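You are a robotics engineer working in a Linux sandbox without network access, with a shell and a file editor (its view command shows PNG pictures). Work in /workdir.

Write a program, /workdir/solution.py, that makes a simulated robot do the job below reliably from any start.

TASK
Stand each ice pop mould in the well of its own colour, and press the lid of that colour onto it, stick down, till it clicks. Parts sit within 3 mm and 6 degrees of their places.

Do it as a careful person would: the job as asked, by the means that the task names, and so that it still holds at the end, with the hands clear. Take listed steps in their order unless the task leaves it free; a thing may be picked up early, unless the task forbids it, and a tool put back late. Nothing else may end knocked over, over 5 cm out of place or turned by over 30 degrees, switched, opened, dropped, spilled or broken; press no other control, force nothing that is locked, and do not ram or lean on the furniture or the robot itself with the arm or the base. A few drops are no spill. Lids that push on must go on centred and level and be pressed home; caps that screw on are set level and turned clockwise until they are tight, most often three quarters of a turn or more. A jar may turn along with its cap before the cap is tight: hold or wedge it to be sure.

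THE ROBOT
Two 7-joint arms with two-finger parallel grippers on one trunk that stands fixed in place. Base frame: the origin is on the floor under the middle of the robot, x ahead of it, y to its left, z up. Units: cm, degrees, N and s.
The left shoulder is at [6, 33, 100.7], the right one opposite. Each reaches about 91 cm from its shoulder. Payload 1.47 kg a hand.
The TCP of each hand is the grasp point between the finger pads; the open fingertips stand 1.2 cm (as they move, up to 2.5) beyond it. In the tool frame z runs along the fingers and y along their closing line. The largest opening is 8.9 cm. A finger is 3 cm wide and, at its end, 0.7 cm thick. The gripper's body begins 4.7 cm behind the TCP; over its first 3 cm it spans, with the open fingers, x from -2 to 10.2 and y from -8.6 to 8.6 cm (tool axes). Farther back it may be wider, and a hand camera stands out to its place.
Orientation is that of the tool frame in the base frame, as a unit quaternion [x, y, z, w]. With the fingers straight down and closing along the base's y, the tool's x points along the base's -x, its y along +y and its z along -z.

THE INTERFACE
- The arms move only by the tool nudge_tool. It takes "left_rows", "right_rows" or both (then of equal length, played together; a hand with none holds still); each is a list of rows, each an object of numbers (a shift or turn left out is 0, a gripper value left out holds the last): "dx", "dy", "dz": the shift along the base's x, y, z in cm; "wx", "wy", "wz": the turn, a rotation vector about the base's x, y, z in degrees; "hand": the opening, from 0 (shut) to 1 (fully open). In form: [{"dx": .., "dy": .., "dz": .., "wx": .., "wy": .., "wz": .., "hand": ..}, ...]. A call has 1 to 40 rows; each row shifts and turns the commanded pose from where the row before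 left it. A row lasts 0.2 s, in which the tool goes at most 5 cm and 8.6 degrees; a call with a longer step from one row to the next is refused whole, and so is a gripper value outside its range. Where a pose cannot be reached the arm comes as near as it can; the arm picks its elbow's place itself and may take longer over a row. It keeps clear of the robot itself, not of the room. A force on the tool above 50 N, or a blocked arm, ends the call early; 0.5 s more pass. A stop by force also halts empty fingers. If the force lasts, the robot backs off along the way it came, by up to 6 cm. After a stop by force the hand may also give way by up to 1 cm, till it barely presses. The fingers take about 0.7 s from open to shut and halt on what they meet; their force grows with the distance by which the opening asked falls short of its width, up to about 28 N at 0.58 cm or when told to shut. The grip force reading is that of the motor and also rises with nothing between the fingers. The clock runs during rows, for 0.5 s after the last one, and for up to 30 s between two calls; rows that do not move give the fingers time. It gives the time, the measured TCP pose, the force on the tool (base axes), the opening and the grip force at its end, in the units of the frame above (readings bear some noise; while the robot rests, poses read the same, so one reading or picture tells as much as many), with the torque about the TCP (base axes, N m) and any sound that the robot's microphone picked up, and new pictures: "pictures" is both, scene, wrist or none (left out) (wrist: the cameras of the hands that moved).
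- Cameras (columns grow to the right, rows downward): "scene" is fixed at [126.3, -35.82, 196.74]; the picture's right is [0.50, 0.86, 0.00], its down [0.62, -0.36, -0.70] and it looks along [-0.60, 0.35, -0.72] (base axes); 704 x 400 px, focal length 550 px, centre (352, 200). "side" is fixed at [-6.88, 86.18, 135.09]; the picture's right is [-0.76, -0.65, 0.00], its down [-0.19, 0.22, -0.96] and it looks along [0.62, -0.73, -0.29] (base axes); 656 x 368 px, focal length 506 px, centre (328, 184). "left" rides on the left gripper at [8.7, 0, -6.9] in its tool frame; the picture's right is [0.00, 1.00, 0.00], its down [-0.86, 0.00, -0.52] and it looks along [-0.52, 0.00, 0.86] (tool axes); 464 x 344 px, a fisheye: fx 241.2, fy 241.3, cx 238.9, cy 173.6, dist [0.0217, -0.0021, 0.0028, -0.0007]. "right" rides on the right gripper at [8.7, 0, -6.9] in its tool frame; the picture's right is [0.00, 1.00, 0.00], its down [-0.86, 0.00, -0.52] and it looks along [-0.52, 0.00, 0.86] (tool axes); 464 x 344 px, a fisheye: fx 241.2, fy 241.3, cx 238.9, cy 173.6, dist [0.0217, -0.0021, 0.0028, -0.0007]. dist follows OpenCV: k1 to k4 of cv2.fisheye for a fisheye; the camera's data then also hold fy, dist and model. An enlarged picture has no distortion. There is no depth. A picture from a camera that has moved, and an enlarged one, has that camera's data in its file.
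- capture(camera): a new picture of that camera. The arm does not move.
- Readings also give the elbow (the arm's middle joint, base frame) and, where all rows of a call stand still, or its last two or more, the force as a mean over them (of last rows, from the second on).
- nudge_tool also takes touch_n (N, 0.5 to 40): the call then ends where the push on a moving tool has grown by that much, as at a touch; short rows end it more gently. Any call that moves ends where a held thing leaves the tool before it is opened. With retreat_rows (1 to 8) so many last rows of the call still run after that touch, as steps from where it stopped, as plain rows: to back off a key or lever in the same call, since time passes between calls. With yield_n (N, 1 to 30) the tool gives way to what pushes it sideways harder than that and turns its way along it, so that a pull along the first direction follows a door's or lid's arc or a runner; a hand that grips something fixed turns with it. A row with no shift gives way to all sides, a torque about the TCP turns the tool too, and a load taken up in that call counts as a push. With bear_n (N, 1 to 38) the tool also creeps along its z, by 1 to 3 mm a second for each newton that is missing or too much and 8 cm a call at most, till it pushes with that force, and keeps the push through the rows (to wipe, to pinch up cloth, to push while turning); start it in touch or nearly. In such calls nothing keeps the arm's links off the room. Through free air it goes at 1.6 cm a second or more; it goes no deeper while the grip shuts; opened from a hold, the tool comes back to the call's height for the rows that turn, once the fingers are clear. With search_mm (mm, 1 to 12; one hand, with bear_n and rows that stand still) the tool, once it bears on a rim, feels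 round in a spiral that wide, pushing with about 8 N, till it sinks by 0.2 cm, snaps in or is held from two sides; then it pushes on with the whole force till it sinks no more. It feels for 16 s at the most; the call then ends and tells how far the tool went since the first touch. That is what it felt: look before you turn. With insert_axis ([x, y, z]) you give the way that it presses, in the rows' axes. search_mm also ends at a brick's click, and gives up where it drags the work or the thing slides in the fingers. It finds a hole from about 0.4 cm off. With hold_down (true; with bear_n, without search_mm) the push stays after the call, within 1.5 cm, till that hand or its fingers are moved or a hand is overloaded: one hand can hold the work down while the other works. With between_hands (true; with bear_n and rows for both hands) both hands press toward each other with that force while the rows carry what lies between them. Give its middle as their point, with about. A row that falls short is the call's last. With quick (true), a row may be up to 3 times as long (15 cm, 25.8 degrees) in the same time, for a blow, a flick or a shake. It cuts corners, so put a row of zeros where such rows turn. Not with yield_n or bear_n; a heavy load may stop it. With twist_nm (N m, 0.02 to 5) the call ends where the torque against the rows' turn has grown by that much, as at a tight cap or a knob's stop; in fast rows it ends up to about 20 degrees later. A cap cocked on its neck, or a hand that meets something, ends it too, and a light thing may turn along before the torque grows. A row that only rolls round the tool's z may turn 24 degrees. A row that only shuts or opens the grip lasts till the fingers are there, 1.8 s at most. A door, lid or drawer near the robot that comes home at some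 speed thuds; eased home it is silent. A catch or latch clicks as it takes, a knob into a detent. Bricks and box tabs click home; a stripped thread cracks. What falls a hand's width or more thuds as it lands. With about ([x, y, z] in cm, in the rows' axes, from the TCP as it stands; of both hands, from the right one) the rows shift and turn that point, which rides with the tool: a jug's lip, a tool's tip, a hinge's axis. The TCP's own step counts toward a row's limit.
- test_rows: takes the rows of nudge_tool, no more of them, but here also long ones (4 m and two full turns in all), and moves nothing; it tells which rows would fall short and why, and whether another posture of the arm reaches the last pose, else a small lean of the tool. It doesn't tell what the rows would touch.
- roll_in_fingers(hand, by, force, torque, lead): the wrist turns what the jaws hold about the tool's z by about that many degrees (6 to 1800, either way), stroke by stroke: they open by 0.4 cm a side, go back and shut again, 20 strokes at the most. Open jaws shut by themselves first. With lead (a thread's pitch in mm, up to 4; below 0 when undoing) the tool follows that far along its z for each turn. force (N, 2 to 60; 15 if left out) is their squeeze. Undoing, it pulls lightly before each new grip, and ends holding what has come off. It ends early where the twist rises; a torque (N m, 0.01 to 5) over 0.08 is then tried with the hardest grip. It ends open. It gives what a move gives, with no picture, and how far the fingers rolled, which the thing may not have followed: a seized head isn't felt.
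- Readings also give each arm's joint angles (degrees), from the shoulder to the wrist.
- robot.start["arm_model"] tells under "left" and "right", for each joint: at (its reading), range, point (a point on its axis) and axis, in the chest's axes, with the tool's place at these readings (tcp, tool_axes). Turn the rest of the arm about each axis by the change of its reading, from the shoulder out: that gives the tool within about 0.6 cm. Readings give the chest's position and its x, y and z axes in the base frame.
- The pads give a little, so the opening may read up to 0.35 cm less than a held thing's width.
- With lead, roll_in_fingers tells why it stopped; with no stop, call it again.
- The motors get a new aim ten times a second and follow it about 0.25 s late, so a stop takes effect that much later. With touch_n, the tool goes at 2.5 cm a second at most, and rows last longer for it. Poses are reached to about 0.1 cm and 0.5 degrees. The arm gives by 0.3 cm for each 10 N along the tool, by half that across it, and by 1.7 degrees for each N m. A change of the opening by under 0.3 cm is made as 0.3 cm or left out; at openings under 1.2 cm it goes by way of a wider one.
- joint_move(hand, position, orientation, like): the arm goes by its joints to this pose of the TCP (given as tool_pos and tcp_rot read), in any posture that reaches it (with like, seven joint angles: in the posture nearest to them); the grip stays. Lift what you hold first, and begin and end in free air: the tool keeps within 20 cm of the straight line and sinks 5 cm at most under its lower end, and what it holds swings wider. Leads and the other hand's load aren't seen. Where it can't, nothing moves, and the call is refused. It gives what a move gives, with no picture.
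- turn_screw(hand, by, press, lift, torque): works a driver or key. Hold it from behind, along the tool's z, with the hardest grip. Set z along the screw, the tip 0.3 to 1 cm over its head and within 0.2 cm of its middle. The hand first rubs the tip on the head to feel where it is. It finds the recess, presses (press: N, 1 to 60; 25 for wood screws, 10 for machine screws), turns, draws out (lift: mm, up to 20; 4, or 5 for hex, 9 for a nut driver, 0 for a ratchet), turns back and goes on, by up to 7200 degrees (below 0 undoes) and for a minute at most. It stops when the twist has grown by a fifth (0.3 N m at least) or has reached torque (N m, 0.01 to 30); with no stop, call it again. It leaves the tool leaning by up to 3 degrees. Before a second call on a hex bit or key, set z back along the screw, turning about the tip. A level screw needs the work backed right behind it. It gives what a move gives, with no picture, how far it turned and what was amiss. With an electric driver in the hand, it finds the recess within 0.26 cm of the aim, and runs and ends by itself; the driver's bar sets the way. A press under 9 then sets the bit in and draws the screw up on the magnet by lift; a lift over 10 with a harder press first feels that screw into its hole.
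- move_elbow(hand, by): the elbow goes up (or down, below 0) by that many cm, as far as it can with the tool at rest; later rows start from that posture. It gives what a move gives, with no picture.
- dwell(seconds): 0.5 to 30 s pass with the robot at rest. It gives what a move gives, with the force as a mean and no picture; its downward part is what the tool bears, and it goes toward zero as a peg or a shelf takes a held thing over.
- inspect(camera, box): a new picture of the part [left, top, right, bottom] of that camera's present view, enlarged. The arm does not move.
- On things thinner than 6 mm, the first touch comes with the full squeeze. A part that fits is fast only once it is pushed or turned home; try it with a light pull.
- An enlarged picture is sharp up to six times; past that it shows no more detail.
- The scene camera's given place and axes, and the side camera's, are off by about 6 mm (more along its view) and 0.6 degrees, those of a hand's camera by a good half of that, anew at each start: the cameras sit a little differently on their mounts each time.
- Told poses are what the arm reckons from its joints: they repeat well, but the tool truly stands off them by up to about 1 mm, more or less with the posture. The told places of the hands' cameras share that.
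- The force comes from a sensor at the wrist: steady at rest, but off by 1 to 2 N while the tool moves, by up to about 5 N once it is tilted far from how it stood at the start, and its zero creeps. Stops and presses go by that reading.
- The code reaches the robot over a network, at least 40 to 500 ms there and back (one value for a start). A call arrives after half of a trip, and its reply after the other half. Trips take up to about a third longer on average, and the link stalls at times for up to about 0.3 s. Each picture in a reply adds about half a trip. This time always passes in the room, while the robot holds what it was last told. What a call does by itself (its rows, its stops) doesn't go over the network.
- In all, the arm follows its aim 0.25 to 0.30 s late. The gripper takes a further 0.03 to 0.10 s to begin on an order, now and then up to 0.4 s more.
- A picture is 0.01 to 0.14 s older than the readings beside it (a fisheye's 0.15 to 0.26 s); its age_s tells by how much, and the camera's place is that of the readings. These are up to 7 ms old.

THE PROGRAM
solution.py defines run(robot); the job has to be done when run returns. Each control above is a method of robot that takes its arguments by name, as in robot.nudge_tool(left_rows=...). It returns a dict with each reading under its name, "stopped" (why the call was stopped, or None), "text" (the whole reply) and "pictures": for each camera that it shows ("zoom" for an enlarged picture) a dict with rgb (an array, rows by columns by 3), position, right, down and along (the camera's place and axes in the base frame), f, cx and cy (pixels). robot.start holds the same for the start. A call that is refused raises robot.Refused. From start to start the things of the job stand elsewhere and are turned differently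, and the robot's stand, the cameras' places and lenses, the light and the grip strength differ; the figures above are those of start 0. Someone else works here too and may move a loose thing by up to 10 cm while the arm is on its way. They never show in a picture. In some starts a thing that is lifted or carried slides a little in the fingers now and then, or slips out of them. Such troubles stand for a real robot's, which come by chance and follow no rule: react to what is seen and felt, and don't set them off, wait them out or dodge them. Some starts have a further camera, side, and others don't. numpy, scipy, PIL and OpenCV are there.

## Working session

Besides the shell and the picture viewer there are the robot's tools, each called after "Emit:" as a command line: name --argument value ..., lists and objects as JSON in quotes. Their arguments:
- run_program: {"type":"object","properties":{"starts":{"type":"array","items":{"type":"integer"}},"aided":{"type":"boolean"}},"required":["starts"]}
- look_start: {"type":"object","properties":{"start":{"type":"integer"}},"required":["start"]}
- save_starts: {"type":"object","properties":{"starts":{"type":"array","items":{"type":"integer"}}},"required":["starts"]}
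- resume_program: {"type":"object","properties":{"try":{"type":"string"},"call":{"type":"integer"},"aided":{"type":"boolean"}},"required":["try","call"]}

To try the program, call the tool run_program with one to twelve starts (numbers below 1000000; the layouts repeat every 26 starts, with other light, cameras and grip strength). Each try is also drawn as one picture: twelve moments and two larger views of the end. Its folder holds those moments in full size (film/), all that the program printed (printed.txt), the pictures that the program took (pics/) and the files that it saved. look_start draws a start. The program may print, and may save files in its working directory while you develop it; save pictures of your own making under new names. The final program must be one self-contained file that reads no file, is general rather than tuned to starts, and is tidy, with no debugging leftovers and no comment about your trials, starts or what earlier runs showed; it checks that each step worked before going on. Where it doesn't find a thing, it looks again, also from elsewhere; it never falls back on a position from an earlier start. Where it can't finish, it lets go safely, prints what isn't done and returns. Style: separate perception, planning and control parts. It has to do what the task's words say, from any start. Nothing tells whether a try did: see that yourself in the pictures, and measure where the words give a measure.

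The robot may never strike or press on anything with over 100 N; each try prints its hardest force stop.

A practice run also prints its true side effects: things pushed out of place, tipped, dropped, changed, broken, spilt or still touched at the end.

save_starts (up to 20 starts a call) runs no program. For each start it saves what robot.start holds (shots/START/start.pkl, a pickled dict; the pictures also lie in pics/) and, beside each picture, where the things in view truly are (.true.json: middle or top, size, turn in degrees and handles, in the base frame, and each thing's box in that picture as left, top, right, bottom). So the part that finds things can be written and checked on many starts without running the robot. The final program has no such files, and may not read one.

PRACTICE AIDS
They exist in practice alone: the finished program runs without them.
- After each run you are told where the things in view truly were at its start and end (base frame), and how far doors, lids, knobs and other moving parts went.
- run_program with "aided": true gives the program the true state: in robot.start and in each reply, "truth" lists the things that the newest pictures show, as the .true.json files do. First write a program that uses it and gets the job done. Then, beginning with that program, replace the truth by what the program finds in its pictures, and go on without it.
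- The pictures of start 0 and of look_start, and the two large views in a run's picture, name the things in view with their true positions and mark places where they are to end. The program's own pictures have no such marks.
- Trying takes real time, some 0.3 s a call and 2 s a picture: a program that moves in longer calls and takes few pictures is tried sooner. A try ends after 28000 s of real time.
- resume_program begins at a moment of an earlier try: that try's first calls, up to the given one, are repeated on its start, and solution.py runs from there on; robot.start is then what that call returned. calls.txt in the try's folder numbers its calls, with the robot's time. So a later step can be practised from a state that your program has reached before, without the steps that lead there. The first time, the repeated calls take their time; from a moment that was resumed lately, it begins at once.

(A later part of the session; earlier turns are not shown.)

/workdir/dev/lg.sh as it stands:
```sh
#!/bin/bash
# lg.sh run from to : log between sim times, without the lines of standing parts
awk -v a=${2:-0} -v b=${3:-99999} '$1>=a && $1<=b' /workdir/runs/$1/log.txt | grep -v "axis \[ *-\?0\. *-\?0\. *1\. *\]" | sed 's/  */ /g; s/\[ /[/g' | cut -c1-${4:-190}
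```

Emit:
run_program --starts '[64,65,66,67,68,69,70,71,78,79,80,81]'

```text
start 64: the program ran to its end; ended at 947 s after 437 calls; force stops 0; side effects: none; picture: runs/022_start64/film.png
truly, at the start (base frame, cm): 
truly, at the end (base frame, cm): ice pop stand middle [62.2, -9.0, 92.1], turned -178.0 degrees; ice pop mould middle [71.0, -8.5, 95.2], turned -178.0 degrees; ice pop mould middle [66.6, -8.8, 95.2], turned -178.0 degrees; ice pop mould middle [62.2, -8.9, 95.2], turned 2.0 degrees; ice pop mould middle [57.8, -9.1, 95.2], turned 2.0 degrees; ice pop mould middle [53.4, -9.3, 95.2], turned 2.0 degrees; ice pop lid middle [71.0, -8.5, 98.1], turned -177.0 degrees; ice pop lid middle [66.6, -8.8, 98.1], turned 2.0 degrees; ice pop lid middle [62.2, -8.9, 98.1], turned -178.0 degrees; ice pop lid middle [57.8, -9.1, 98.1], turned -178.0 degrees; ice pop lid middle [53.4, -9.3, 98.1], turned 3.0 degrees
106 Setback: the pink mould slipped out of the right hand.
530 Setback: the green lid slipped out of the right hand.
711 Setback: the yellow lid didn't click.
946 All done.

start 65: the program ran to its end; ended at 786 s after 407 calls; force stops 0; side effects: none; picture: runs/022_start65/film.png
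truly, at the start (base frame, cm): 
truly, at the end (base frame, cm): ice pop stand middle [64.0, -1.2, 92.1], turned 36.0 degrees; ice pop mould middle [56.9, -6.3, 95.2], turned -144.0 degrees; ice pop mould middle [60.4, -3.7, 95.2], turned -144.0 degrees; ice pop mould middle [63.9, -1.2, 95.2], turned 36.0 degrees; ice pop mould middle [67.6, 1.4, 95.2], turned -143.0 degrees; ice pop mould middle [71.1, 4.0, 95.2], turned -144.0 degrees; ice pop lid middle [56.9, -6.3, 98.1], turned -144.0 degrees; ice pop lid middle [60.4, -3.7, 98.1], turned 36.0 degrees; ice pop lid middle [63.9, -1.2, 98.1], turned 36.0 degrees; ice pop lid middle [67.6, 1.4, 98.1], turned 38.0 degrees; ice pop lid middle [71.1, 4.0, 98.1], turned 36.0 degrees
98 Setback: the pink mould slipped out of the left hand.
553 Setback: the red lid slipped out of the right hand.
605 Setback: the red lid is no longer where it was.
656 Setback: the red lid is no longer where it was.
786 All done.

start 66: the program ran to its end; ended at 590 s after 296 calls; force stops 0; side effects: none; picture: runs/022_start66/film.png
truly, at the start (base frame, cm): 
truly, at the end (base frame, cm): ice pop stand middle [47.9, -12.2, 92.1], turned -98.0 degrees; ice pop mould middle [49.2, -3.5, 95.2], turned 83.0 degrees; ice pop mould middle [48.6, -7.8, 95.2], turned -98.0 degrees; ice pop mould middle [47.9, -12.2, 95.2], turned -98.0 degrees; ice pop mould middle [47.3, -16.5, 95.2], turned -98.0 degrees; ice pop mould middle [46.7, -21.0, 95.2], turned 82.0 degrees; ice pop lid middle [49.2, -3.5, 98.1], turned -97.0 degrees; ice pop lid middle [48.6, -7.8, 98.1], turned -99.0 degrees; ice pop lid middle [47.9, -12.2, 98.1], turned -97.0 degrees; ice pop lid middle [47.3, -16.5, 98.1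], turned -98.0 degrees; ice pop lid middle [46.7, -21.0, 98.1], turned -97.0 degrees; walnut middle [70.1, -36.4, 91.2], turned 116.0 degrees; walnut middle [70.0, -32.5, 91.4], turned 125.0 degrees
589 All done.

start 67: the program ran to its end; ended at 557 s after 289 calls; force stops 0; side effects: none; picture: runs/022_start67/film.png
truly, at the start (base frame, cm): 
truly, at the end (base frame, cm): ice pop stand middle [54.0, -0.5, 92.1], turned -52.0 degrees; ice pop mould middle [48.5, 6.4, 95.2], turned 128.0 degrees; ice pop mould middle [51.3, 3.0, 95.2], turned 128.0 degrees; ice pop mould middle [54.1, -0.4, 95.2], turned 128.0 degrees; ice pop mould middle [56.8, -3.9, 95.2], turned -52.0 degrees; ice pop mould middle [59.4, -7.4, 95.2], turned -52.0 degrees; ice pop lid middle [48.5, 6.4, 98.1], turned -52.0 degrees; ice pop lid middle [51.3, 3.0, 98.1], turned 128.0 degrees; ice pop lid middle [54.1, -0.4, 98.1], turned 127.0 degrees; ice pop lid middle [56.8, -3.9, 98.1], turned 128.0 degrees; ice pop lid middle [59.4, -7.4, 98.1], turned -52.0 degrees; peppercorn cup middle [68.5, -63.0, 91.5], turned -180.0 degrees; mixing bowl middle [76.0, -45.0, 93.0], turned 90.0 degrees
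556 All done.

start 68: the program ran to its end; ended at 699 s after 317 calls; force stops 0; side effects: none; picture: runs/022_start68/film.png
truly, at the start (base frame, cm): 
truly, at the end (base frame, cm): ice pop stand middle [48.1, -12.5, 92.1], turned -83.0 degrees; ice pop mould middle [46.9, -3.8, 95.2], turned -82.0 degrees; ice pop mould middle [47.4, -8.1, 95.2], turned -82.0 degrees; ice pop mould middle [48.1, -12.5, 95.2], turned 98.0 degrees; ice pop mould middle [48.6, -16.8, 95.2], turned 98.0 degrees; ice pop mould middle [49.1, -21.2, 95.2], turned -82.0 degrees; ice pop lid middle [46.9, -3.8, 98.1], turned -81.0 degrees; ice pop lid middle [47.4, -8.1, 98.1], turned -82.0 degrees; ice pop lid middle [48.1, -12.5, 98.1], turned -82.0 degrees; ice pop lid middle [48.6, -16.8, 98.1], turned -82.0 degrees; ice pop lid middle [49.1, -21.2, 98.1], turned -81.0 degrees; walnut middle [70.1, -36.4, 91.2], turned 116.0 degrees; walnut middle [70.0, -32.5, 91.4], turned 125.0 degrees; mixing bowl middle [76.0, -55.0, 93.0], turned 90.0 degrees
39 Setback: the right camera's views of the rack don't agree.
698 All done.

start 69: the program ran to its end; ended at 788 s after 349 calls; force stops 0; side effects: none; picture: runs/022_start69/film.png
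truly, at the start (base frame, cm): 
truly, at the end (base frame, cm): ice pop stand middle [56.9, -8.5, 92.1], turned 92.0 degrees; ice pop mould middle [57.0, -17.3, 95.2], turned 92.0 degrees; ice pop mould middle [56.9, -12.9, 95.2], turned 92.0 degrees; ice pop mould middle [56.8, -8.5, 95.2], turned -89.0 degrees; ice pop mould middle [56.7, -4.1, 95.2], turned 91.0 degrees; ice pop mould middle [56.5, 0.3, 95.2], turned -89.0 degrees; ice pop lid middle [57.0, -17.3, 98.1], turned 92.0 degrees; ice pop lid middle [56.9, -12.9, 98.1], turned 91.0 degrees; ice pop lid middle [56.8, -8.5, 98.1], turned -89.0 degrees; ice pop lid middle [56.7, -4.1, 98.1], turned -89.0 degrees; ice pop lid middle [56.5, 0.3, 98.1], turned -89.0 degrees
634 Setback: the red lid slipped out of the right hand.
731 Setback: the red lid didn't click.
788 All done.

start 70: the program ran to its end; ended at 538 s after 289 calls; force stops 0; side effects: none; picture: runs/022_start70/film.png
truly, at the start (base frame, cm): 
truly, at the end (base frame, cm): ice pop stand middle [54.7, 3.6, 92.1], turned -85.0 degrees; ice pop mould middle [54.0, 12.3, 95.2], turned 95.0 degrees; ice pop mould middle [54.3, 7.9, 95.2], turned -86.0 degrees; ice pop mould middle [54.6, 3.5, 95.2], turned 95.0 degrees; ice pop mould middle [55.0, -0.8, 95.2], turned 96.0 degrees; ice pop mould middle [55.4, -5.2, 95.2], turned 94.0 degrees; ice pop lid middle [54.0, 12.3, 98.1], turned 95.0 degrees; ice pop lid middle [54.3, 7.9, 98.1], turned 94.0 degrees; ice pop lid middle [54.6, 3.5, 98.1], turned 94.0 degrees; ice pop lid middle [55.0, -0.8, 98.1], turned -83.0 degrees; ice pop lid middle [55.4, -5.2, 98.1], turned 94.0 degrees
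537 All done.

start 71: the program ran to its end; ended at 805 s after 405 calls; force stops 0; side effects: none; picture: runs/022_start71/film.png
truly, at the start (base frame, cm): 
truly, at the end (base frame, cm): ice pop stand middle [67.6, -8.3, 92.1], turned -9.0 degrees; ice pop mould middle [58.9, -6.9, 95.2], turned 171.0 degrees; ice pop mould middle [63.3, -7.6, 95.2], turned 172.0 degrees; ice pop mould middle [67.6, -8.4, 95.2], turned 171.0 degrees; ice pop mould middle [72.0, -9.0, 95.2], turned 171.0 degrees; ice pop mould middle [76.2, -9.7, 95.2], turned -8.0 degrees; ice pop lid middle [88.4, 9.1, 93.0], turned 47.0 degrees; ice pop lid middle [63.3, -7.6, 98.1], turned -7.0 degrees; ice pop lid middle [67.6, -8.4, 98.1], turned -9.0 degrees; ice pop lid middle [72.0, -9.0, 98.1], turned -9.0 degrees; ice pop lid middle [76.2, -9.7, 98.1], turned -8.0 degrees
553 Setback: the red lid didn't click.
560 Setback: the red lid slipped out of the left hand.
628 Setback: the pink lid isn't seen where it was.
805 Not done: red lid

start 78: the program ran to its end; ended at 567 s after 290 calls; force stops 0; side effects: none; picture: runs/022_start78/film.png
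truly, at the start (base frame, cm): 
truly, at the end (base frame, cm): ice pop stand middle [52.5, 6.1, 92.1], turned -94.0 degrees; ice pop mould middle [53.1, 14.9, 95.2], turned -93.0 degrees; ice pop mould middle [52.8, 10.5, 95.2], turned -92.0 degrees; ice pop mould middle [52.6, 6.1, 95.2], turned 87.0 degrees; ice pop mould middle [52.2, 1.7, 95.2], turned 86.0 degrees; ice pop mould middle [51.9, -2.6, 95.2], turned 86.0 degrees; ice pop lid middle [53.1, 14.9, 98.1], turned 87.0 degrees; ice pop lid middle [52.8, 10.5, 98.1], turned -92.0 degrees; ice pop lid middle [52.6, 6.1, 98.1], turned -93.0 degrees; ice pop lid middle [52.2, 1.8, 98.1], turned -95.0 degrees; ice pop lid middle [51.9, -2.6, 98.1], turned -94.0 degrees; peppercorn cup middle [73.5, -53.0, 91.5], turned -180.0 degrees
567 All done.

start 79: the program ran to its end; ended at 570 s after 297 calls; force stops 0; side effects: none; picture: runs/022_start79/film.png
truly, at the start (base frame, cm): 
truly, at the end (base frame, cm): ice pop stand middle [46.4, -11.7, 92.1], turned 111.0 degrees; ice pop mould middle [49.5, -19.9, 95.2], turned 111.0 degrees; ice pop mould middle [47.9, -15.8, 95.2], turned -69.0 degrees; ice pop mould middle [46.3, -11.7, 95.2], turned 111.0 degrees; ice pop mould middle [44.8, -7.6, 95.2], turned -70.0 degrees; ice pop mould middle [43.2, -3.5, 95.2], turned -69.0 degrees; ice pop lid middle [49.5, -19.9, 98.1], turned -69.0 degrees; ice pop lid middle [47.9, -15.8, 98.1], turned -68.0 degrees; ice pop lid middle [46.3, -11.7, 98.1], turned -69.0 degrees; ice pop lid middle [44.8, -7.6, 98.1], turned -71.0 degrees; ice pop lid middle [43.2, -3.5, 98.1], turned -69.0 degrees; walnut middle [70.1, -36.4, 91.2], turned 116.0 degrees; walnut middle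 [70.0, -32.5, 91.4], turned 125.0 degrees
570 All done.

start 80: the program ran to its end; ended at 646 s after 298 calls; force stops 0; side effects: none; picture: runs/022_start80/film.png
truly, at the start (base frame, cm): 
truly, at the end (base frame, cm): ice pop stand middle [63.8, 4.1, 92.1], turned 31.0 degrees; ice pop mould middle [58.0, 56.8, 80.4], turned 69.0 degrees; ice pop mould middle [60.0, 1.9, 95.2], turned -150.0 degrees; ice pop mould middle [63.7, 4.1, 95.2], turned 31.0 degrees; ice pop mould middle [67.5, 6.4, 95.2], turned -149.0 degrees; ice pop mould middle [71.3, 8.6, 95.2], turned -149.0 degrees; ice pop lid middle [65.0, -9.9, 94.9], turned -105.0 degrees; ice pop lid middle [60.0, 1.9, 98.1], turned -151.0 degrees; ice pop lid middle [63.7, 4.1, 98.1], turned 31.0 degrees; ice pop lid middle [67.5, 6.4, 98.1], turned 31.0 degrees; ice pop lid middle [71.3, 8.6, 98.1], turned 31.0 degrees
211 Setback: the red mould slipped out of the left hand.
329 Setback: the blue lid slipped out of the right hand.
646 Not done: red mould, red lid

start 81: the program ran to its end; ended at 618 s after 312 calls; force stops 0; side effects: none; picture: runs/022_start81/film.png
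truly, at the start (base frame, cm): 
truly, at the end (base frame, cm): ice pop stand middle [55.5, 7.1, 92.1], turned -100.0 degrees; ice pop mould middle [57.1, 15.8, 95.2], turned -100.0 degrees; ice pop mould middle [56.2, 11.5, 95.2], turned -99.0 degrees; ice pop mould middle [55.4, 7.1, 95.2], turned 80.0 degrees; ice pop mould middle [54.7, 2.8, 95.2], turned -100.0 degrees; ice pop mould middle [54.0, -1.5, 95.2], turned -100.0 degrees; ice pop lid middle [57.1, 15.8, 98.1], turned 81.0 degrees; ice pop lid middle [56.2, 11.5, 98.1], turned 81.0 degrees; ice pop lid middle [55.4, 7.2, 98.1], turned 80.0 degrees; ice pop lid middle [54.7, 2.8, 98.1], turned -99.0 degrees; ice pop lid middle [54.0, -1.5, 98.1], turned -100.0 degrees
327 Setback: the blue lid slipped out of the right hand.
617 All done.
```

```bash
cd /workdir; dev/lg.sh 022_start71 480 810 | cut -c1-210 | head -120
```

```text
 480.6 c242 feel left 0.00 off [0.04 -0.07 -0.11 -0.3 0.3 0.03]
 482.5 c243 probe left [-0.01 -0.06 -0.21] c [-0.59 0.71] F [-0.1 0.2 3. ] open 3.75
 483.8 c244 press [63.26 -7.66 102.84 10.46 154.35 -1.9 ] F [-1. 0. 13.1] open 3.75
 485.0 c245 ! nudge_tool ['heard: snap'] None
 485.0 c245 press [63.24 -7.66 102.73 9.99 154.49 -1.9 ] F [-1.1 -0.2 20.7] open 3.75
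 486.3 c246 press [63.29 -7.64 102.75 9.69 154.86 -2.06] F [-2.2 0.4 1.5] open 3.75
 489.2 c249 measure_seated ('lid', 'yellow') p78 [-0.01 -0.06 0.01 -0.17 0.21 1.22] 0.61 n5 cpu 0.6
 489.2 c249 PLAN ('lid', 'red') Fetch 3.84 right 0.44 [68.98 -18.69 98.62] [0.94 0.2 0.26] [0.25 0.05 -0.97] [68.98 -18.69 113.5 ] [13. 25. 0. 60. -0. 80. 1.] cpu 4.0
 499.9 c253 loose ('lid', 'red') p80 (array([69.03, -18.68, 94.73]), 'moved', array([0.05, 0. , -0.1 ]), 'turned 5', 'axis', array([0., -0., 1.])) 0.55/0.83 0.55/0.84 cpu 1.5
 508.0 c255 feel left 0.00 off [-0.04 -0.04 0.06 -0.03 -0.06 -0.11]
 509.1 c256 grip 0.45 of 0.44 [0.6 0.3 -0.2]
 511.1 c257 PLAN ('lid', 'red') Handover 3.73 3.79 [-0. -0.47 0.88] [67.05 -7.82 115.53] [0.26 0.88 -0.41] [7. 15. 0. 90. 70. 63. -12.] cpu 1.6
 511.1 c257 via 1
 519.0 c261 measure_load ('lid', 'red') p81 [0.27 0.08 -0.19 0.07 -0.18 0.35] 0.81 n1 cpu 0.1
 519.0 c261 load [0.26 0.05 -0.18 -0.03 -0.06 0.23]
 523.6 c263 feel left 0.00 off [0.04 -0.03 -0. 0.23 -0.41 0.21]
 525.2 c264 grip 3.60 of 3.79 [-2.6 -0.2 -0.5]
 530.5 c267 PLAN ('lid', 'red') Visit 1.46 [58.95 -7.03 102.76] [-0.87 0.12 -0.47] [0.47 -0.07 -0.88] [58.95 -7.03 114.45] [42. 20. 0. 71. -17. 66. -142.] cpu 1.6
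 530.5 c267 via 1
 536.4 c271 measure_load ('lid', 'red') p83 [-0.48 0.01 0.88 -0.53 2.19 -0.6 ] 0.59 n8 cpu 1.2
 536.4 c271 load [-0.17 0.02 0.74 -0.01 -0.04 0.14]
 536.4 c272 measure_seated ('mould', 'red') p84 [0.02 0.02 0.06 0.11 0.2 -0.54] 0.90 n1 cpu 0.1
 540.2 c274 has_slid ('lid', 'red') p85 [-0.19 -0.02 -0.15 -0.34 2.01 -0.43] 0.67 n7 cpu 1.1
 545.4 c275 feel left 0.00 off [-0.09 -0.01 -0.08 0.28 -0.02 -0.2 ]
 547.3 c276 probe left [-0. -0.07 -0.06] c [-1.29 -0.05] F [0.1 0.2 4.9] open 3.75
 548.4 c277 press [58.52 -6.91 103.5 10.65 151.59 -3.6 ] F [-0.5 -0.1 11.7] open 3.75
 549.6 c278 press [58.44 -6.91 103.4 10.8 151.58 -3.6 ] F [-1.9 1.1 21.8] open 3.75
 550.9 c279 press [58.4 -6.9 103.23 10.98 151.79 -3.45] F [-3.7 1.9 30.4] open 3.75
 552.4 c280 ! nudge_tool [] stopped in row 2 (left hand): the arm was blocked; the commanded pose is now the measured one
 552.4 c280 press [58.35 -6.93 103.23 11.3 151.89 -3.14] F [-0.4 0. 0.7] open 3.75
 553.3 c281 press [58.37 -6.9 103.23 11.12 151.67 -3.45] F [-0.4 -0.1 2. ] open 3.75
 553.3 c281 Setback: the red lid didn't click.
 560.6 c285 ! joint_move [] stopped (left hand): the held thing left the tool; the commanded pose is now the measured one
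 560.6 c285 Setback: the red lid slipped out of the left hand.
 575.9 c296 parts: missing [] seated [('lid', 'blue'), ('lid', 'green'), ('lid', 'yellow'), ('mould', 'blue'), ('mould', 'green'), ('mould', 'pink'), ('mould', 'red'), ('mould', 'yellow')] c
 575.9 c296 ('lid', 'red') [85.4 12.34 91.75] axis [0.72 -0.65 0.22] yaw 138
 575.9 c296 PLAN ('lid', 'pink') Fetch relay 2.27 right 0.44 [61.77 -34.77 98.62] [0.84 -0.47 0.26] [0.23 -0.13 -0.97] [65.05 -29.02 110.52] [7. 13. 0. 82. -9. 73. 38.] cpu 7.5
 593.0 c299 loose ('lid', 'pink') p93 (array([61.68, -34.73, 94.76]), 'moved', array([-0.08, 0.05, -0.06]), 'turned 1', 'axis', array([0., 0., 1.])) 0.73/0.96 cpu 0.1
 598.8 c301 feel left 0.00 off [-0.02 0.03 -0.04 -0.17 0.13 -0.05]
 599.8 c302 grip 0.45 of 0.44 [0.3 0.7 0.6]
 602.9 c303 PLAN ('lid', 'pink') Visit relay 1.57 [65.05 0.98 98.52] [0.84 0.48 0.26] [0.22 0.13 -0.97] [59.85 -2.01 113.5 ] [30. 19. 0. 70. 0. 76. -0.] cpu 3.0
 602.9 c303 via 1
 609.2 c307 measure_load ('lid', 'pink') p95 [0.25 -0.03 -0.16 0.13 -1.03 0.06] 0.76 n1 cpu 0.1
 609.2 c307 load [0.15 -0.04 -0.1 0.05 -0. 0.11]
 613.2 c309 has_slid ('lid', 'pink') p96 [-0.01 0.01 0.02 0.15 -0.02 -0.24] 0.85 n1 cpu 0.1
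 617.2 c310 feel left 0.48 off [-0.01 -0.06 0.47 -0.22 -0.27 0.14]
 620.5 c312 PLAN ('lid', 'pink') Fetch 4.75 left 1.38 [64.32 2.17 98.13] [0.32 -0.55 0.77] [0.39 -0.66 -0.64] [64.32 2.17 112.95] [21. 9. 0. 98. 48. 40. -67.] cpu 2.4
 628.0 c316 loose ('lid', 'pink') p98 None 0.00/-0.12 0.00/-0.12 0.00/-0.12 0.00/-0.07 cpu 3.0
 628.0 c316 Setback: the pink lid isn't seen where it was.
 673.7 c341 parts: missing [] seated [('lid', 'blue'), ('lid', 'green'), ('lid', 'yellow'), ('mould', 'blue'), ('mould', 'green'), ('mould', 'pink'), ('mould', 'red'), ('mould', 'yellow')] c
 673.7 c341 ('lid', 'red') [85.4 12.34 91.75] axis [0.72 -0.65 0.22] yaw 138
 673.7 c341 PLAN ('lid', 'pink') Fetch 5.12 left 0.44 [65.3 0.78 98.52] [0.82 0.51 0.26] [0.22 0.14 -0.97] [60.03 3.64 113.5 ] [34. 27. 0. 55. -14. 91. 65.] cpu 2.4
 692.3 c345 loose ('lid', 'pink') p111 (array([65.13, 0.86, 94.65]), 'moved', array([-0.17, 0.08, -0.08]), 'turned 1', 'axis', array([0., -0., 1.])) 0.67/0.89 0.67/0.89 cpu 1.4
 700.3 c347 feel left 0.00 off [0.01 0.03 -0.07 -0.19 -0.16 -0.04]
 701.4 c348 grip 0.45 of 0.44 [-0.6 -0.1 -0.2]
 703.5 c349 PLAN ('lid', 'pink') Handover 2.98 3.79 [0. 0.64 0.77] [63.4 7.82 111.89] [0.24 -0.95 -0.18] [5. 12. 0. 106. 89. 68. 111.] cpu 0.5
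 703.5 c349 via 1
 710.5 c353 measure_load ('lid', 'pink') p112 [-0.12 -0.04 -0.2 0.3 -0.53 -0.15] 0.72 n1 cpu 0.1
 710.5 c353 load [-0.16 -0.05 -0.25 0.1 -0.03 0.08]
 715.6 c355 feel left 0.00 off [0.02 -0.03 0.04 0.12 0.32 0.14]
 717.2 c356 grip 3.55 of 3.79 [0. -0.3 0.2]
 722.9 c359 PLAN ('lid', 'pink') Visit 0.41 [76.38 -9.51 102.74] [0.76 -0.11 0.64] [0.64 -0.09 -0.77] [70.69 -11.41 114.42] [24. 16. 0. 83. -27. 49. 44.] cpu 0.4
 722.9 c359 via 1
 727.0 c363 measure_load ('lid', 'pink') p114 [-0.14 -0.04 0.24 0.12 0.83 0.51] 0.77 n1 cpu 0.1
 727.0 c363 load [-0.03 -0.01 0.17 0. 0.05 0.32]
 727.0 c364 measure_seated ('mould', 'pink') p115 [-0.03 0.06 0.05 -0.26 0.01 -0.68] 0.89 n1 cpu 0.1
 730.1 c366 has_slid ('lid', 'pink') p116 [-0.12 -0.04 0.08 0.11 0.9 0.03] 0.74 n1 cpu 0.1
 734.3 c367 feel left 0.00 off [-0.03 0. -0.09 -0.02 -0.04 -0.21]
 736.2 c368 probe right [-0.02 0.01 -0.01] c [0.52 -0.74] F [-0.4 -0.4 5.9] open 3.75
 737.2 c369 press [76.2 -9.55 103.07 165.51 -11.85 60.65] F [-0.1 0.9 12.8] open 3.75
 738.5 c370 press [76.21 -9.57 103.05 165.69 -12.02 60.48] F [0.8 0.5 22. ] open 3.75
 739.7 c371 ! nudge_tool ['heard: snap'] None
 739.7 c371 press [76.33 -9.54 102.94 165.67 -11.86 60.89] F [0.7 0.3 30.3] open 3.75
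 741.2 c372 press [76.29 -9.54 103. 165.59 -11.5 60.86] F [0.2 0.4 1.1] open 3.75
 744.7 c375 measure_seated ('lid', 'pink') p117 [-0.05 0.05 0.01 0.03 -0.06 0.03] 0.66 n5 cpu 0.5
 744.7 c375 PLAN [('lid', 'red')] NoneType None cpu 4.2
 744.7 c375 PLAN ('lid', 'red') Drag None cpu 0.1
 787.5 c401 parts: missing [] seated [('lid', 'blue'), ('lid', 'green'), ('lid', 'pink'), ('lid', 'yellow'), ('mould', 'blue'), ('mould', 'green'), ('mould', 'pink'), ('mould', 'red'), ('mou
 787.5 c401 ('lid', 'red') [85.4 12.34 91.75] axis [0.72 -0.65 0.22] yaw 138
 787.5 c401 PLAN [('lid', 'red')] NoneType None cpu 4.2
 787.5 c401 PLAN ('lid', 'red') Drag None cpu 0.1
 805.2 c402 Not done: red lid
 805.2 c402 cpu 156.375636553
```

```bash
cd /workdir && dev/lg.sh 022_start80 170 260 | cut -c1-230 | head -40
```

```text
 174.1 c88 loose ('mould', 'yellow') p37 (array([56.27, 23.41, 94.22]), 'moved', array([-0.05, -0.11, 0.02]), 'turned 10', 'axis', array([0., -0., 1.])) 0.94/0.99 cpu 0.1
 180.5 c90 feel left 0.00 off [-0.01 -0.04 0.09 -0.25 -0.02 -0.04]
 181.8 c91 grip 2.77 of 2.76 [-0.1 0. 0.2]
 183.6 c92 PLAN ('mould', 'yellow') Visit 0.72 [60.07 1.88 99.24] [0.5 -0.83 0.26] [0.13 -0.22 -0.97] [60.07 1.88 110.22] [27. 20. 0. 73. 8. 74. -33.] cpu 0.7
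 186.5 c95 measure_load ('mould', 'yellow') p39 [-0.03 -0.07 0.02 -0.32 -0.33 -0.04] 0.80 n1 cpu 0.1
 186.5 c95 load [-0.02 -0.07 0. -0.07 -0.03 -0.11]
 186.5 c96 measure_rack ('well', 'pink') p40 [0.03 -0.01 0. -0. -0. 0.07] 0.64 n5 cpu 1.7
 191.1 c98 has_slid ('mould', 'yellow') p41 [-0.01 -0. 0.01 -0.38 -0.27 0.04] 0.81 n1 cpu 0.1
 194.9 c99 feel left 0.57 off [-0.01 -0. 0.57 0.18 0.14 -0.04]
 197.6 c102 measure_seated ('mould', 'yellow') p42 [0.08 0.08 0.02 0.16 0.26 -0.29] 0.93 n1 cpu 0.1
 197.6 c102 PLAN ('mould', 'red') Fetch 1.22 left 4.56 [50.55 37.52 98.21] [0.96 0.1 -0.26] [-0.26 -0.03 -0.97] [57.05 34.29 110.22] [-2. 24. 0. 61. 1. 110. 4.] cpu 1.8
 201.7 c105 loose ('mould', 'red') p44 (array([50.55, 37.34, 94.29]), 'moved', array([-0. , -0.19, 0.09]), 'turned 3', 'axis', array([-0., 0., 1.])) 0.91/0.98 cpu 0.1
 207.1 c107 feel left 0.00 off [0.03 0.03 -0.03 -0.2 0.24 -0.08]
 208.7 c108 grip 4.54 of 4.56 [0.1 0.1 0.4]
 211.2 c109 ! nudge_tool ['heard: thud'] stopped in row 8 (left hand): the held thing left the tool; the commanded pose is now the measured one
 211.2 c109 Setback: the red mould slipped out of the left hand.
 213.7 c110 ! joint_move ['heard: thud'] None
 226.5 c120 parts: missing [] seated [('mould', 'blue'), ('mould', 'green'), ('mould', 'pink'), ('mould', 'yellow')] cpu 9.1
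 226.5 c120 ('mould', 'red') [58.73 58.46 82.69] axis [-0.41 -0.91 0.09] yaw -24
 226.5 c120 PLAN [('mould', 'red')] NoneType None cpu 5.9
 226.5 c120 PLAN ('lid', 'pink') Fetch 1.44 right 0.44 [54.14 -17.65 98.61] [-0.85 0.53 -0. ] [0. -0. -1.] [57.05 -13.36 110.62] [21. 15. 0. 75. 0. 90. -127.] cpu 2.8
 248.0 c123 loose ('lid', 'pink') p51 (array([54.15, -17.63, 94.78]), 'moved', array([0.01, 0.02, -0.04]), 'turned 4', 'axis', array([-0., 0., 1.])) 0.80/0.83 cpu 0.1
 253.9 c125 feel left 0.00 off [0.02 0.01 -0.1 -0.03 -0.32 0.13]
 255.2 c126 grip 0.43 of 0.44 [-0.3 0.1 -0.2]
 257.4 c127 PLAN ('lid', 'pink') Handover 1.18 2.18 [-0.47 0. 0.88] [59.05 -8.63 111.99] [-0. 1. -0.] [-0. 16. 0. 105. 90. 90. -122.] cpu 0.6
 257.4 c127 via 1
```

View /workdir/runs/022_start80/film.png

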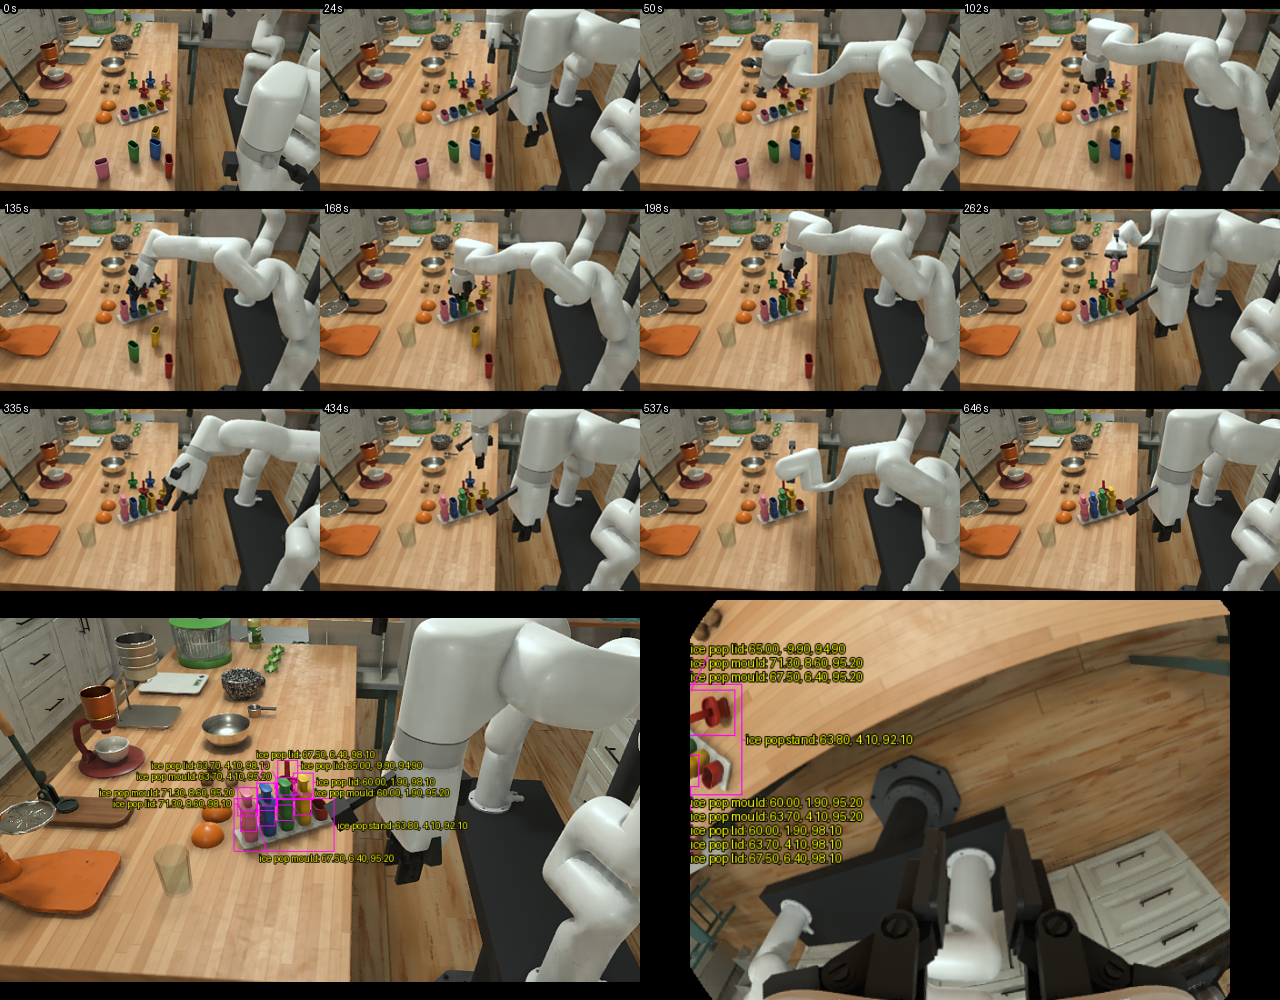

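```bash
cd /workdir && sed -n 105,112p runs/022_start80/calls.txt | cut -c1-300; for r in runs/018_* runs/020_* runs/022_*; do grep -n "slipped out" $r/log.txt | while IFS=: read n rest; do part=$(echo "$rest" | sed 's/.*the \([a-z]*\) \([a-z]*\) slipped.*/\2 \1/'); set -- $part; echo "== ${r#runs/} $rest"; head -$n $r/log.txt | grep "PLAN\|grip\|  ! " | tail -3 | sed 's/  */ /g; s/\[ /[/g' | cut -c1-200; tail -n +$n $r/log.txt | grep -m1 "       ('$1', '$2')" | sed 's/  */ /g'; done; done
```

```text
105 202.4 s inspect
106 204.8 s nudge_tool
107 207.1 s nudge_tool
108 208.7 s nudge_tool
109 211.2 s nudge_tool
110 213.7 s joint_move
111 214.2 s capture
112 216.4 s joint_move
== 020_start18  122.9 c59 Setback: the blue mould slipped out of the left hand.
 118.4 c57 grip 4.56 of 4.56 [-0.2 -0.2 0.4]
 120.2 c58 PLAN ('mould', 'blue') Visit 0.28 [54.84 -0.72 99.32] [0.08 -1. -0. ] [-0. 0. -1.] [54.84 -0.72 110.3 ] [35. 28. 0. 57. 0. 95. -51.] cpu 0.9
 122.9 c59 ! joint_move ['heard: thud'] stopped (left hand): the held thing left the tool; the commanded pose is now the measured one
 137.9 c70 ('mould', 'blue') [48.47 31.51 91.16] axis [ 0.72 -0.69 0.03] yaw 46
== 020_start41  302.2 c167 Setback: the blue lid slipped out of the right hand.
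 284.6 c159 PLAN ('lid', 'blue') Fetch 1.27 right 0.44 [43.5 -25.32 98.83] [1. -0.05 -0. ] [-0. 0. -1.] [43.5 -25.32 110.8 ] [12. -18. 0. 112. 0. 86. 14.] cpu 2.5
 300.5 c166 grip 0.46 of 0.44 [0.1 0.1 -0.3]
 302.2 c167 ! nudge_tool [] stopped in row 5 (right hand): the held thing left the tool; the commanded pose is now the measured one
 320.2 c179 ('lid', 'blue') [ 43.7 -22.54 91.24] axis [0. 0.98 0.21] yaw 180
== 020_start45  174.4 c79 Setback: the green mould slipped out of the left hand.
 157.7 c76 grip 4.56 of 4.56 [-0.5 0. 0.1]
 160.1 c77 PLAN ('mould', 'green') Visit 1.06 [67.4 -8.13 99.23] [-0.87 0.15 -0.47] [0.46 -0.08 -0.88] [62.41 -4.79 110.2 ] [38. 22. 0. 76. -15. 58. -147.] cpu 0.6
 174.4 c79 ! nudge_tool ['heard: thud'] stopped in row 18 (left hand): the held thing left the tool; the commanded pose is now the measured one
 191.5 c90 ('mould', 'green') [66.86 2.67 91.07] axis [-0.78 0.62 0.03] yaw -128
== 020_start45  742.6 c350 Setback: the pink lid slipped out of the left hand.
 723.0 c342 PLAN ('lid', 'pink') Fetch 2.77 left 0.44 [60.92 1.16 98.68] [0.86 0.5 -0. ] [-0. 0. -1.] [51.4 6.68 113.58] [30. 12. 0. 74. 0. 94. 60.] cpu 2.3
 739.9 c349 grip 0.44 of 0.44 [0.2 0.9 1.8]
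 742.6 c350 ! nudge_tool ['heard: thud'] stopped in row 9 (left hand): the held thing left the tool; the commanded pose is now the measured one
== 022_start64  106.6 c41 Setback: the pink mould slipped out of the right hand.
 60.2 c33 PLAN ('mould', 'pink') Fetch 1.02 right 2.76 [56.39 10.95 98.22] [0.75 0.46 0.47] [0.4 0.24 -0.88] [59.78 10.95 110.22] [40. 23. 0. 75. -5. 54. 11.] cpu 2.6
 104.4 c40 grip 2.75 of 2.76 [-0.9 0.4 0.8]
 106.6 c41 ! nudge_tool [] stopped in row 7 (right hand): the held thing left the tool; the commanded pose is now the measured one
 126.2 c53 ('mould', 'pink') [52.98 12.17 91.09] axis [-0.83 -0.55 0.03] yaw -56
== 022_start64  530.7 c238 Setback: the green lid slipped out of the right hand.
 509.8 c230 PLAN ('lid', 'green') Fetch 2.88 right 0.44 [67.8 -32.92 98.62] [0.97 0.03 0.26] [0.26 0.01 -0.97] [67.8 -30.78 110.56] [2. 17. 0. 78. -0. 71. 0.] cpu 3.4
 529.1 c237 grip 0.45 of 0.44 [-0.7 0.3 0.7]
 530.7 c238 ! nudge_tool [] stopped in row 5 (right hand): the held thing left the tool; the commanded pose is now the measured one
 550.4 c250 ('lid', 'green') [ 68.01 -32.61 89.93] axis [0. 0. 1.] yaw 6
== 022_start65   98.2 c41 Setback: the pink mould slipped out of the left hand.
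 94.9 c39 grip 2.76 of 2.76 [-0.1 -0.7 1.3]
 96.5 c40 PLAN ('mould', 'pink') Visit 0.10 [71.16 4.14 99.27] [0.52 -0.71 0.47] [0.28 -0.38 -0.88] [71.16 4.14 110.25] [19. 32. 0. 60. 17. 65. -39.] cpu 0.3
 98.2 c41 ! joint_move ['heard: thud'] stopped (left hand): the held thing left the tool; the commanded pose is now the measured one
 112.6 c52 ('mould', 'pink') [66.04 11.38 91.12] axis [-0.35 0.94 0.03] yaw -160
== 022_start65  553.6 c293 Setback: the red lid slipped out of the right hand.
 535.5 c285 PLAN ('lid', 'red') Fetch 2.20 right 0.44 [63.46 -17.31 98.65] [0.96 0.09 0.26] [0.26 0.02 -0.97] [63.46 -17.31 113.58] [16. 13. 0. 78. -3. 75. 11.] cpu 3.8
 551.7 c292 grip 0.44 of 0.44 [0.3 0.1 -0.1]
 553.6 c293 ! nudge_tool [] stopped in row 6 (right hand): the held thing left the tool; the commanded pose is now the measured one
 569.4 c305 ('lid', 'red') [ 64.43 -13.93 91.04] axis [0.29 0.93 0.21] yaw 163
== 022_start69  634.4 c271 Setback: the red lid slipped out of the right hand.
 611.4 c263 PLAN ('lid', 'red') Fetch 4.08 right 0.44 [71.78 -29.2 98.57] [0.96 -0.13 0.26] [0.26 -0.04 -0.97] [71.78 -29.2 110.66] [4. 27. 0. 62. -3. 76. 13.] cpu 3.0
 632.4 c270 grip 0.43 of 0.44 [0.8 0.2 0.2]
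 634.4 c271 ! nudge_tool [] stopped in row 5 (right hand): the held thing left the tool; the commanded pose is now the measured one
 657.8 c283 ('lid', 'red') [ 72.65 -29.35 90.03] axis [0. 0. 1.] yaw 178
== 022_start71  560.6 c285 Setback: the red lid slipped out of the left hand.
 530.5 c267 PLAN ('lid', 'red') Visit 1.46 [58.95 -7.03 102.76] [-0.87 0.12 -0.47] [0.47 -0.07 -0.88] [58.95 -7.03 114.45] [42. 20. 0. 71. -17. 66. -142.] cpu 1.6
 552.4 c280 ! nudge_tool [] stopped in row 2 (left hand): the arm was blocked; the commanded pose is now the measured one
 560.6 c285 ! joint_move [] stopped (left hand): the held thing left the tool; the commanded pose is now the measured one
 575.9 c296 ('lid', 'red') [85.4 12.34 91.75] axis [ 0.72 -0.65 0.22] yaw 138
== 022_start80  211.2 c109 Setback: the red mould slipped out of the left hand.
 197.6 c102 PLAN ('mould', 'red') Fetch 1.22 left 4.56 [50.55 37.52 98.21] [0.96 0.1 -0.26] [-0.26 -0.03 -0.97] [57.05 34.29 110.22] [-2. 24. 0. 61. 1. 110. 4.] cpu 1.8
 208.7 c108 grip 4.54 of 4.56 [0.1 0.1 0.4]
 211.2 c109 ! nudge_tool ['heard: thud'] stopped in row 8 (left hand): the held thing left the tool; the commanded pose is now the measured one
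 226.5 c120 ('mould', 'red') [58.73 58.46 82.69] axis [-0.41 -0.91 0.09] yaw -24
== 022_start80  329.7 c160 Setback: the blue lid slipped out of the right hand.
 304.3 c152 PLAN ('lid', 'blue') Fetch 1.66 right 0.44 [62.68 -19.62 98.61] [0.97 -0. 0.26] [0.26 -0. -0.97] [62.68 -13.36 110.62] [21. 13. 0. 82. -6. 71. 22.] cpu 3.3
 327.7 c159 grip 0.43 of 0.44 [-0.1 -0.2 -0.1]
 329.7 c160 ! nudge_tool [] stopped in row 7 (right hand): the held thing left the tool; the commanded pose is now the measured one
 348.2 c172 ('lid', 'blue') [ 62.76 -19.68 89.99] axis [0. 0. 1.] yaw 165
== 022_start81  327.0 c166 Setback: the blue lid slipped out of the right hand.
 303.7 c158 PLAN ('lid', 'blue') Fetch 2.27 right 0.44 [53.77 -9.32 98.73] [0.96 0.05 0.26] [0.26 0.01 -0.97] [59.12 -9.32 113.7 ] [26. 10. 0. 80. -6. 75. 24.] cpu 6.3
 325.2 c165 grip 0.45 of 0.44 [0.3 0.2 0.5]
 327.0 c166 ! nudge_tool [] stopped in row 6 (right hand): the held thing left the tool; the commanded pose is now the measured one
 344.7 c178 ('lid', 'blue') [53.91 -9.61 90.08] axis [0. 0. 1.] yaw 9grep: runs/018_start0/log.txt: No such file or directory
grep: runs/018_start1/log.txt: No such file or directory
grep: runs/018_start10/log.txt: No such file or directory
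grep: runs/018_start11/log.txt: No such file or directory
grep: runs/018_start12/log.txt: No such file or directory
grep: runs/018_start13/log.txt: No such file or directory
grep: runs/018_start14/log.txt: No such file or directory
grep: runs/018_start15/log.txt: No such file or directory
grep: runs/018_start2/log.txt: No such file or directory
grep: runs/018_start3/log.txt: No such file or directory
grep: runs/018_start4/log.txt: No such file or directory
grep: runs/018_start5/log.txt: No such file or directory
```

```bash
cd /workdir && dev/lg.sh 022_start64 660 790 | grep -v "parts:" | cut -c1-170 | head -60; echo; dev/lg.sh 022_start69 660 790 | grep -v "parts:"| cut -c1-170 | head -50
```

```text
 661.4 c294 probe left [0.09 -0.08 0.35] c [1.65 1.24] F [0.9 0.2 8.2] open 2.15
 665.0 c296 probe left [0.13 0.08 0.37] c [1.52 -1.44] F [-1.3 0.6 9.2] open 2.15
 668.4 c298 probe left [-0.03 -0.1 0.37] c [2.18 1.61] F [0.7 0.4 9. ] open 2.15
 671.9 c300 probe left [0.21 -0.1 0.24] c [-1.13 0.69] F [0.4 -0.2 6.6] open 2.15
 675.4 c302 probe left [-0.17 0.02 0.24] c [-1.29 -2.11] F [-0.8 0.5 8.1] open 2.15
 679.0 c304 probe left [0.16 0.03 0.24] c [-1.4 0.3] F [0.1 -0.5 6.4] open 2.15
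 682.5 c306 probe left [-0.06 0.09 0.25] c [-0.83 -1.88] F [-0.9 0. 8.1] open 2.15
 686.1 c308 probe left [-0.14 -0.08 0.38] c [2.43 0.23] F [0.4 0.6 7.5] open 2.15
 689.6 c310 probe left [0.05 -0.06 0.35] c [1.73 1.83] F [0.4 1. 8.6] open 2.15
 693.1 c312 probe left [-0.03 0.04 0.26] c [-1.46 -2.08] F [-1.2 0.7 8.3] open 2.15
 696.5 c314 probe left [0.13 -0.04 0.32] c [1.41 1.47] F [0.2 1.4 9.9] open 2.15
 700.0 c316 probe left [0.1 0.09 0.37] c [1.84 -1.2 ] F [-1.4 0.6 9. ] open 2.15
 703.5 c318 probe left [0.26 0. 0.26] c [-1.24 -0.39] F [-1.2 1.1 8.1] open 2.15
 707.0 c320 probe left [0.01 0.01 0.36] c [1.78 1.52] F [0.6 0.7 8.2] open 2.15
 710.5 c322 probe left [0.07 -0.07 0.36] c [2.29 0.73] F [0.9 0.7 7.6] open 2.15
 711.9 c323 Setback: the yellow lid didn't click.
 714.1 c324 REFUSED joint_move it found no way there; nothing moved
 733.2 c334 PLAN ('lid', 'yellow') Visit 3.36 [66.68 -8.32 102.87] [-0.03 0.77 -0.64] [0.03 -0.64 -0.77] [57.59 -2.13 114.57] [22. 14. 0. 81. 38. 70. 106.] cpu 0.9
 733.2 c334 via 1
 743.0 c335 REFUSED joint_move it found no way there; nothing moved
 749.3 c338 measure_load ('lid', 'yellow') p100 [0.39 -0. -0.36 -0.23 -2.64 0.03] 0.83 n1 cpu 0.1
 749.3 c338 load [0.33 -0. -0.23 -0.02 -0.03 0.28]
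 749.3 c339 measure_seated ('mould', 'yellow') p101 [0.25 -0.01 0.09 0.45 -0.22 -0.65] 0.95 n1 cpu 0.1
 753.5 c341 has_slid ('lid', 'yellow') p102 [0.14 0.01 -0.35 -0.2 -5.52 -0.29] 0.82 n1 cpu 0.1
 758.0 c342 feel left 0.00 off [0.12 0.11 -0. 0.39 0.37 0.29]
 760.1 c343 probe left [0.07 0. 0.56] c [2.79 -1.13] F [-0.7 0.6 10.9] open 2.15
 763.5 c345 probe left [0.13 -0.04 -0.15] c [1.59 0.22] F [-0.1 0.6 3. ] open 2.15
 765.0 c346 press [66.66 -8.77 102.97 102.48 105.77 -36.61] F [0.5 0.9 12.5] open 2.15
 766.4 c347 press [66.63 -8.82 102.88 102.27 105.87 -36.44] F [0.3 0.1 21.7] open 2.15
 767.8 c348 ! nudge_tool ['heard: snap'] None
 767.8 c348 press [66.63 -8.95 102.73 102.6 105.89 -36.34] F [0.8 -1.1 29.1] open 2.15
 769.5 c349 press [66.67 -8.92 102.78 102.57 106.02 -36.64] F [-0.1 0.1 1.1] open 2.15
 773.5 c352 measure_seated ('lid', 'yellow') p103 [0.19 -0.02 0.09 0.43 -0.1 -0.88] 0.74 n1 cpu 0.1
 773.5 c352 PLAN ('lid', 'red') Fetch relay 0.31 right 0.44 [64.68 -17.77 98.62] [0.84 0.47 0.26] [0.23 0.13 -0.97] [64.68 -17.77 113.55] [13. 16. 0. 74. 4. 76. -17.] cpu
 785.6 c356 loose ('lid', 'red') p105 (array([64.85, -17.72, 94.78]), 'moved', array([0.17, 0.05, -0.05]), 'turned 0', 'axis', array([0., 0., 1.])) 0.53/0.81 0.52/0.82 cp

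 666.7 c286 loose ('lid', 'red') p90 (array([72.76, -29.38, 94.84]), 'moved', array([0.11, -0.03, -0.03]), 'turned 5', 'axis', array([0., -0., 1.])) 0.67/0.77 0.67/0.77 c
 674.6 c288 feel left 0.00 off [0.06 -0.02 -0.08 0.19 -0.17 -0.07]
 676.1 c289 grip 0.43 of 0.44 [0.8 0. 0.4]
 678.5 c290 PLAN ('lid', 'red') Handover 3.96 2.18 [-0.64 0. 0.77] [63.02 -8.63 112.03] [-0. 0.97 -0.26] [1. 21. 0. 91. 76. 83. 70.] cpu 1.6
 678.5 c290 via 1
 687.2 c294 measure_load ('lid', 'red') p91 [0.02 0.09 -0.05 0.25 0.57 -0.05] 0.73 n1 cpu 0.1
 687.2 c294 load [0.11 0.06 -0.03 -0.02 0.07 0.03]
 693.3 c296 feel left 0.00 off [0.06 -0.05 0.03 0.31 0. -0.11]
 695.1 c297 grip 2.00 of 2.18 [0.2 0.9 0.4]
 701.0 c300 PLAN ('lid', 'red') Visit 2.64 [57.07 -17.37 102.86] [-0.77 -0.02 -0.64] [0.64 0.02 -0.77] [52.8 -13.16 114.57] [54. 18. 0. 77. -36. 64. -114.] cpu 1.4
 701.0 c300 via 2
 703.9 c301 REFUSED joint_move it found no way there; nothing moved
 712.3 c305 measure_load ('lid', 'red') p93 [-0.08 0.01 0.11 0.02 1. 0.58] 0.75 n1 cpu 0.1
 712.3 c305 load [-0.2 0.02 0.38 -0.16 -0.03 0.37]
 712.3 c306 measure_seated ('mould', 'red') p94 [0.14 -0.15 -0.07 -0.4 -0.37 0.28] 0.93 n1 cpu 0.1
 716.8 c308 has_slid ('lid', 'red') p95 [0.32 0.02 -0.09 0.06 -4.1 -0.32] 0.72 n1 cpu 0.1
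 721.6 c309 feel left 0.00 off [-0.06 -0. 0.08 0.17 0.12 -0.19]
 723.7 c310 probe left [-0.02 -0.01 0.08] c [-1.44 -0.04] F [-0.3 -0.3 6. ] open 2.16
 725.1 c311 press [56.6 -17.3 103.2 -1.79 140.22 0.75] F [0.5 0.5 13. ] open 2.16
 726.6 c312 press [56.6 -17.29 103.17 -1.79 139.75 0.45] F [-0.5 1.1 23.6] open 2.16
 727.9 c313 press [56.59 -17.35 103.12 -2.08 139.75 1.04] F [1. 0.3 31. ] open 2.16
 729.9 c314 ! nudge_tool [] stopped in row 3 (left hand): the arm was blocked; the commanded pose is now the measured one
 729.9 c314 press [56.63 -17.36 103.11 -1.93 139.02 0.74] F [0.2 0. 2.8] open 2.16
 731.0 c315 press [56.61 -17.37 103.11 -1.93 139.02 0.89] F [0.4 0.2 3.5] open 2.16
 731.0 c315 Setback: the red lid didn't click.
 733.6 c316 via 1
 745.5 c325 PLAN ('lid', 'red') Visit 4.79 [56.68 -17.4 103.03] [-0.77 -0.02 -0.64] [0.64 0.01 -0.77] [56.68 -17.4 114.73] [54. 33. 0. 54. -34. 70. -119.] cpu 1.5
 745.5 c325 via 1
 751.6 c326 REFUSED joint_move it found no way there; nothing moved
 758.0 c329 measure_load ('lid', 'red') p101 [0.72 0. -0.67 0.35 -9.87 -0.11] 0.76 n1 cpu 0.1
 758.0 c329 load [0.72 0. -0.67 0.35 -9.87 -0.11]
 758.0 c330 measure_seated ('mould', 'red') p102 [0.09 -0.17 -0.05 -0.09 -0.52 0.34] 0.94 n1 cpu 0.1
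 758.0 c330 PLAN ('lid', 'red') Visit 7.13 [57.63 -17.37 102.81] [-0.87 -0.02 -0.5 ] [0.5 0.01 -0.87] [53.34 -13.18 114.52] [52. 25. 0. 64. -25. 74. -123.] cpu 1.6
 763.7 c333 measure_load ('lid', 'red') p104 [0.01 -0. -0.02 0.03 -0.22 0.08] 0.77 n1 cpu 0.1
 763.7 c333 load [-0. -0. -0.01 -0. -0.07 0.01]
 763.7 c334 measure_seated ('mould', 'red') p105 [0.14 -0.14 -0.07 -0.37 -0.45 0.07] 0.93 n1 cpu 0.1
 768.2 c336 has_slid ('lid', 'red') p106 [0.04 0. -0.08 -0.05 -0.14 -0.09] 0.77 n1 cpu 0.1
 773.0 c337 feel left 0.00 off [0. 0.04 0.01 -0.15 -0.15 -0.03]
 775.1 c338 probe left [-0.03 0.02 -0.1 ] c [-1.67 -1.31] F [0.4 0. 4.6] open 2.16
 776.5 c339 press [57.6 -17.25 102.74 -1.56 150.66 1.56] F [0.1 0.2 13.2] open 2.16
 778.0 c340 ! nudge_tool ['heard: snap'] None
 778.0 c340 press [57.64 -17.25 102.67 -2.18 150.44 1.24] F [2.3 -1.3 22.5] open 2.16
 779.5 c341 press [57.66 -17.29 102.71 -2.02 150.55 1.25] F [0.4 0.3 2.7] open 2.16
 783.2 c344 measure_seated ('lid', 'red') p107 [0.13 -0.18 -0.12 -0.15 0.03 0.38] 0.74 n1 cpu 0.1
 788.0 c345 All done.
 788.0 c345 cpu 128.00908102
```

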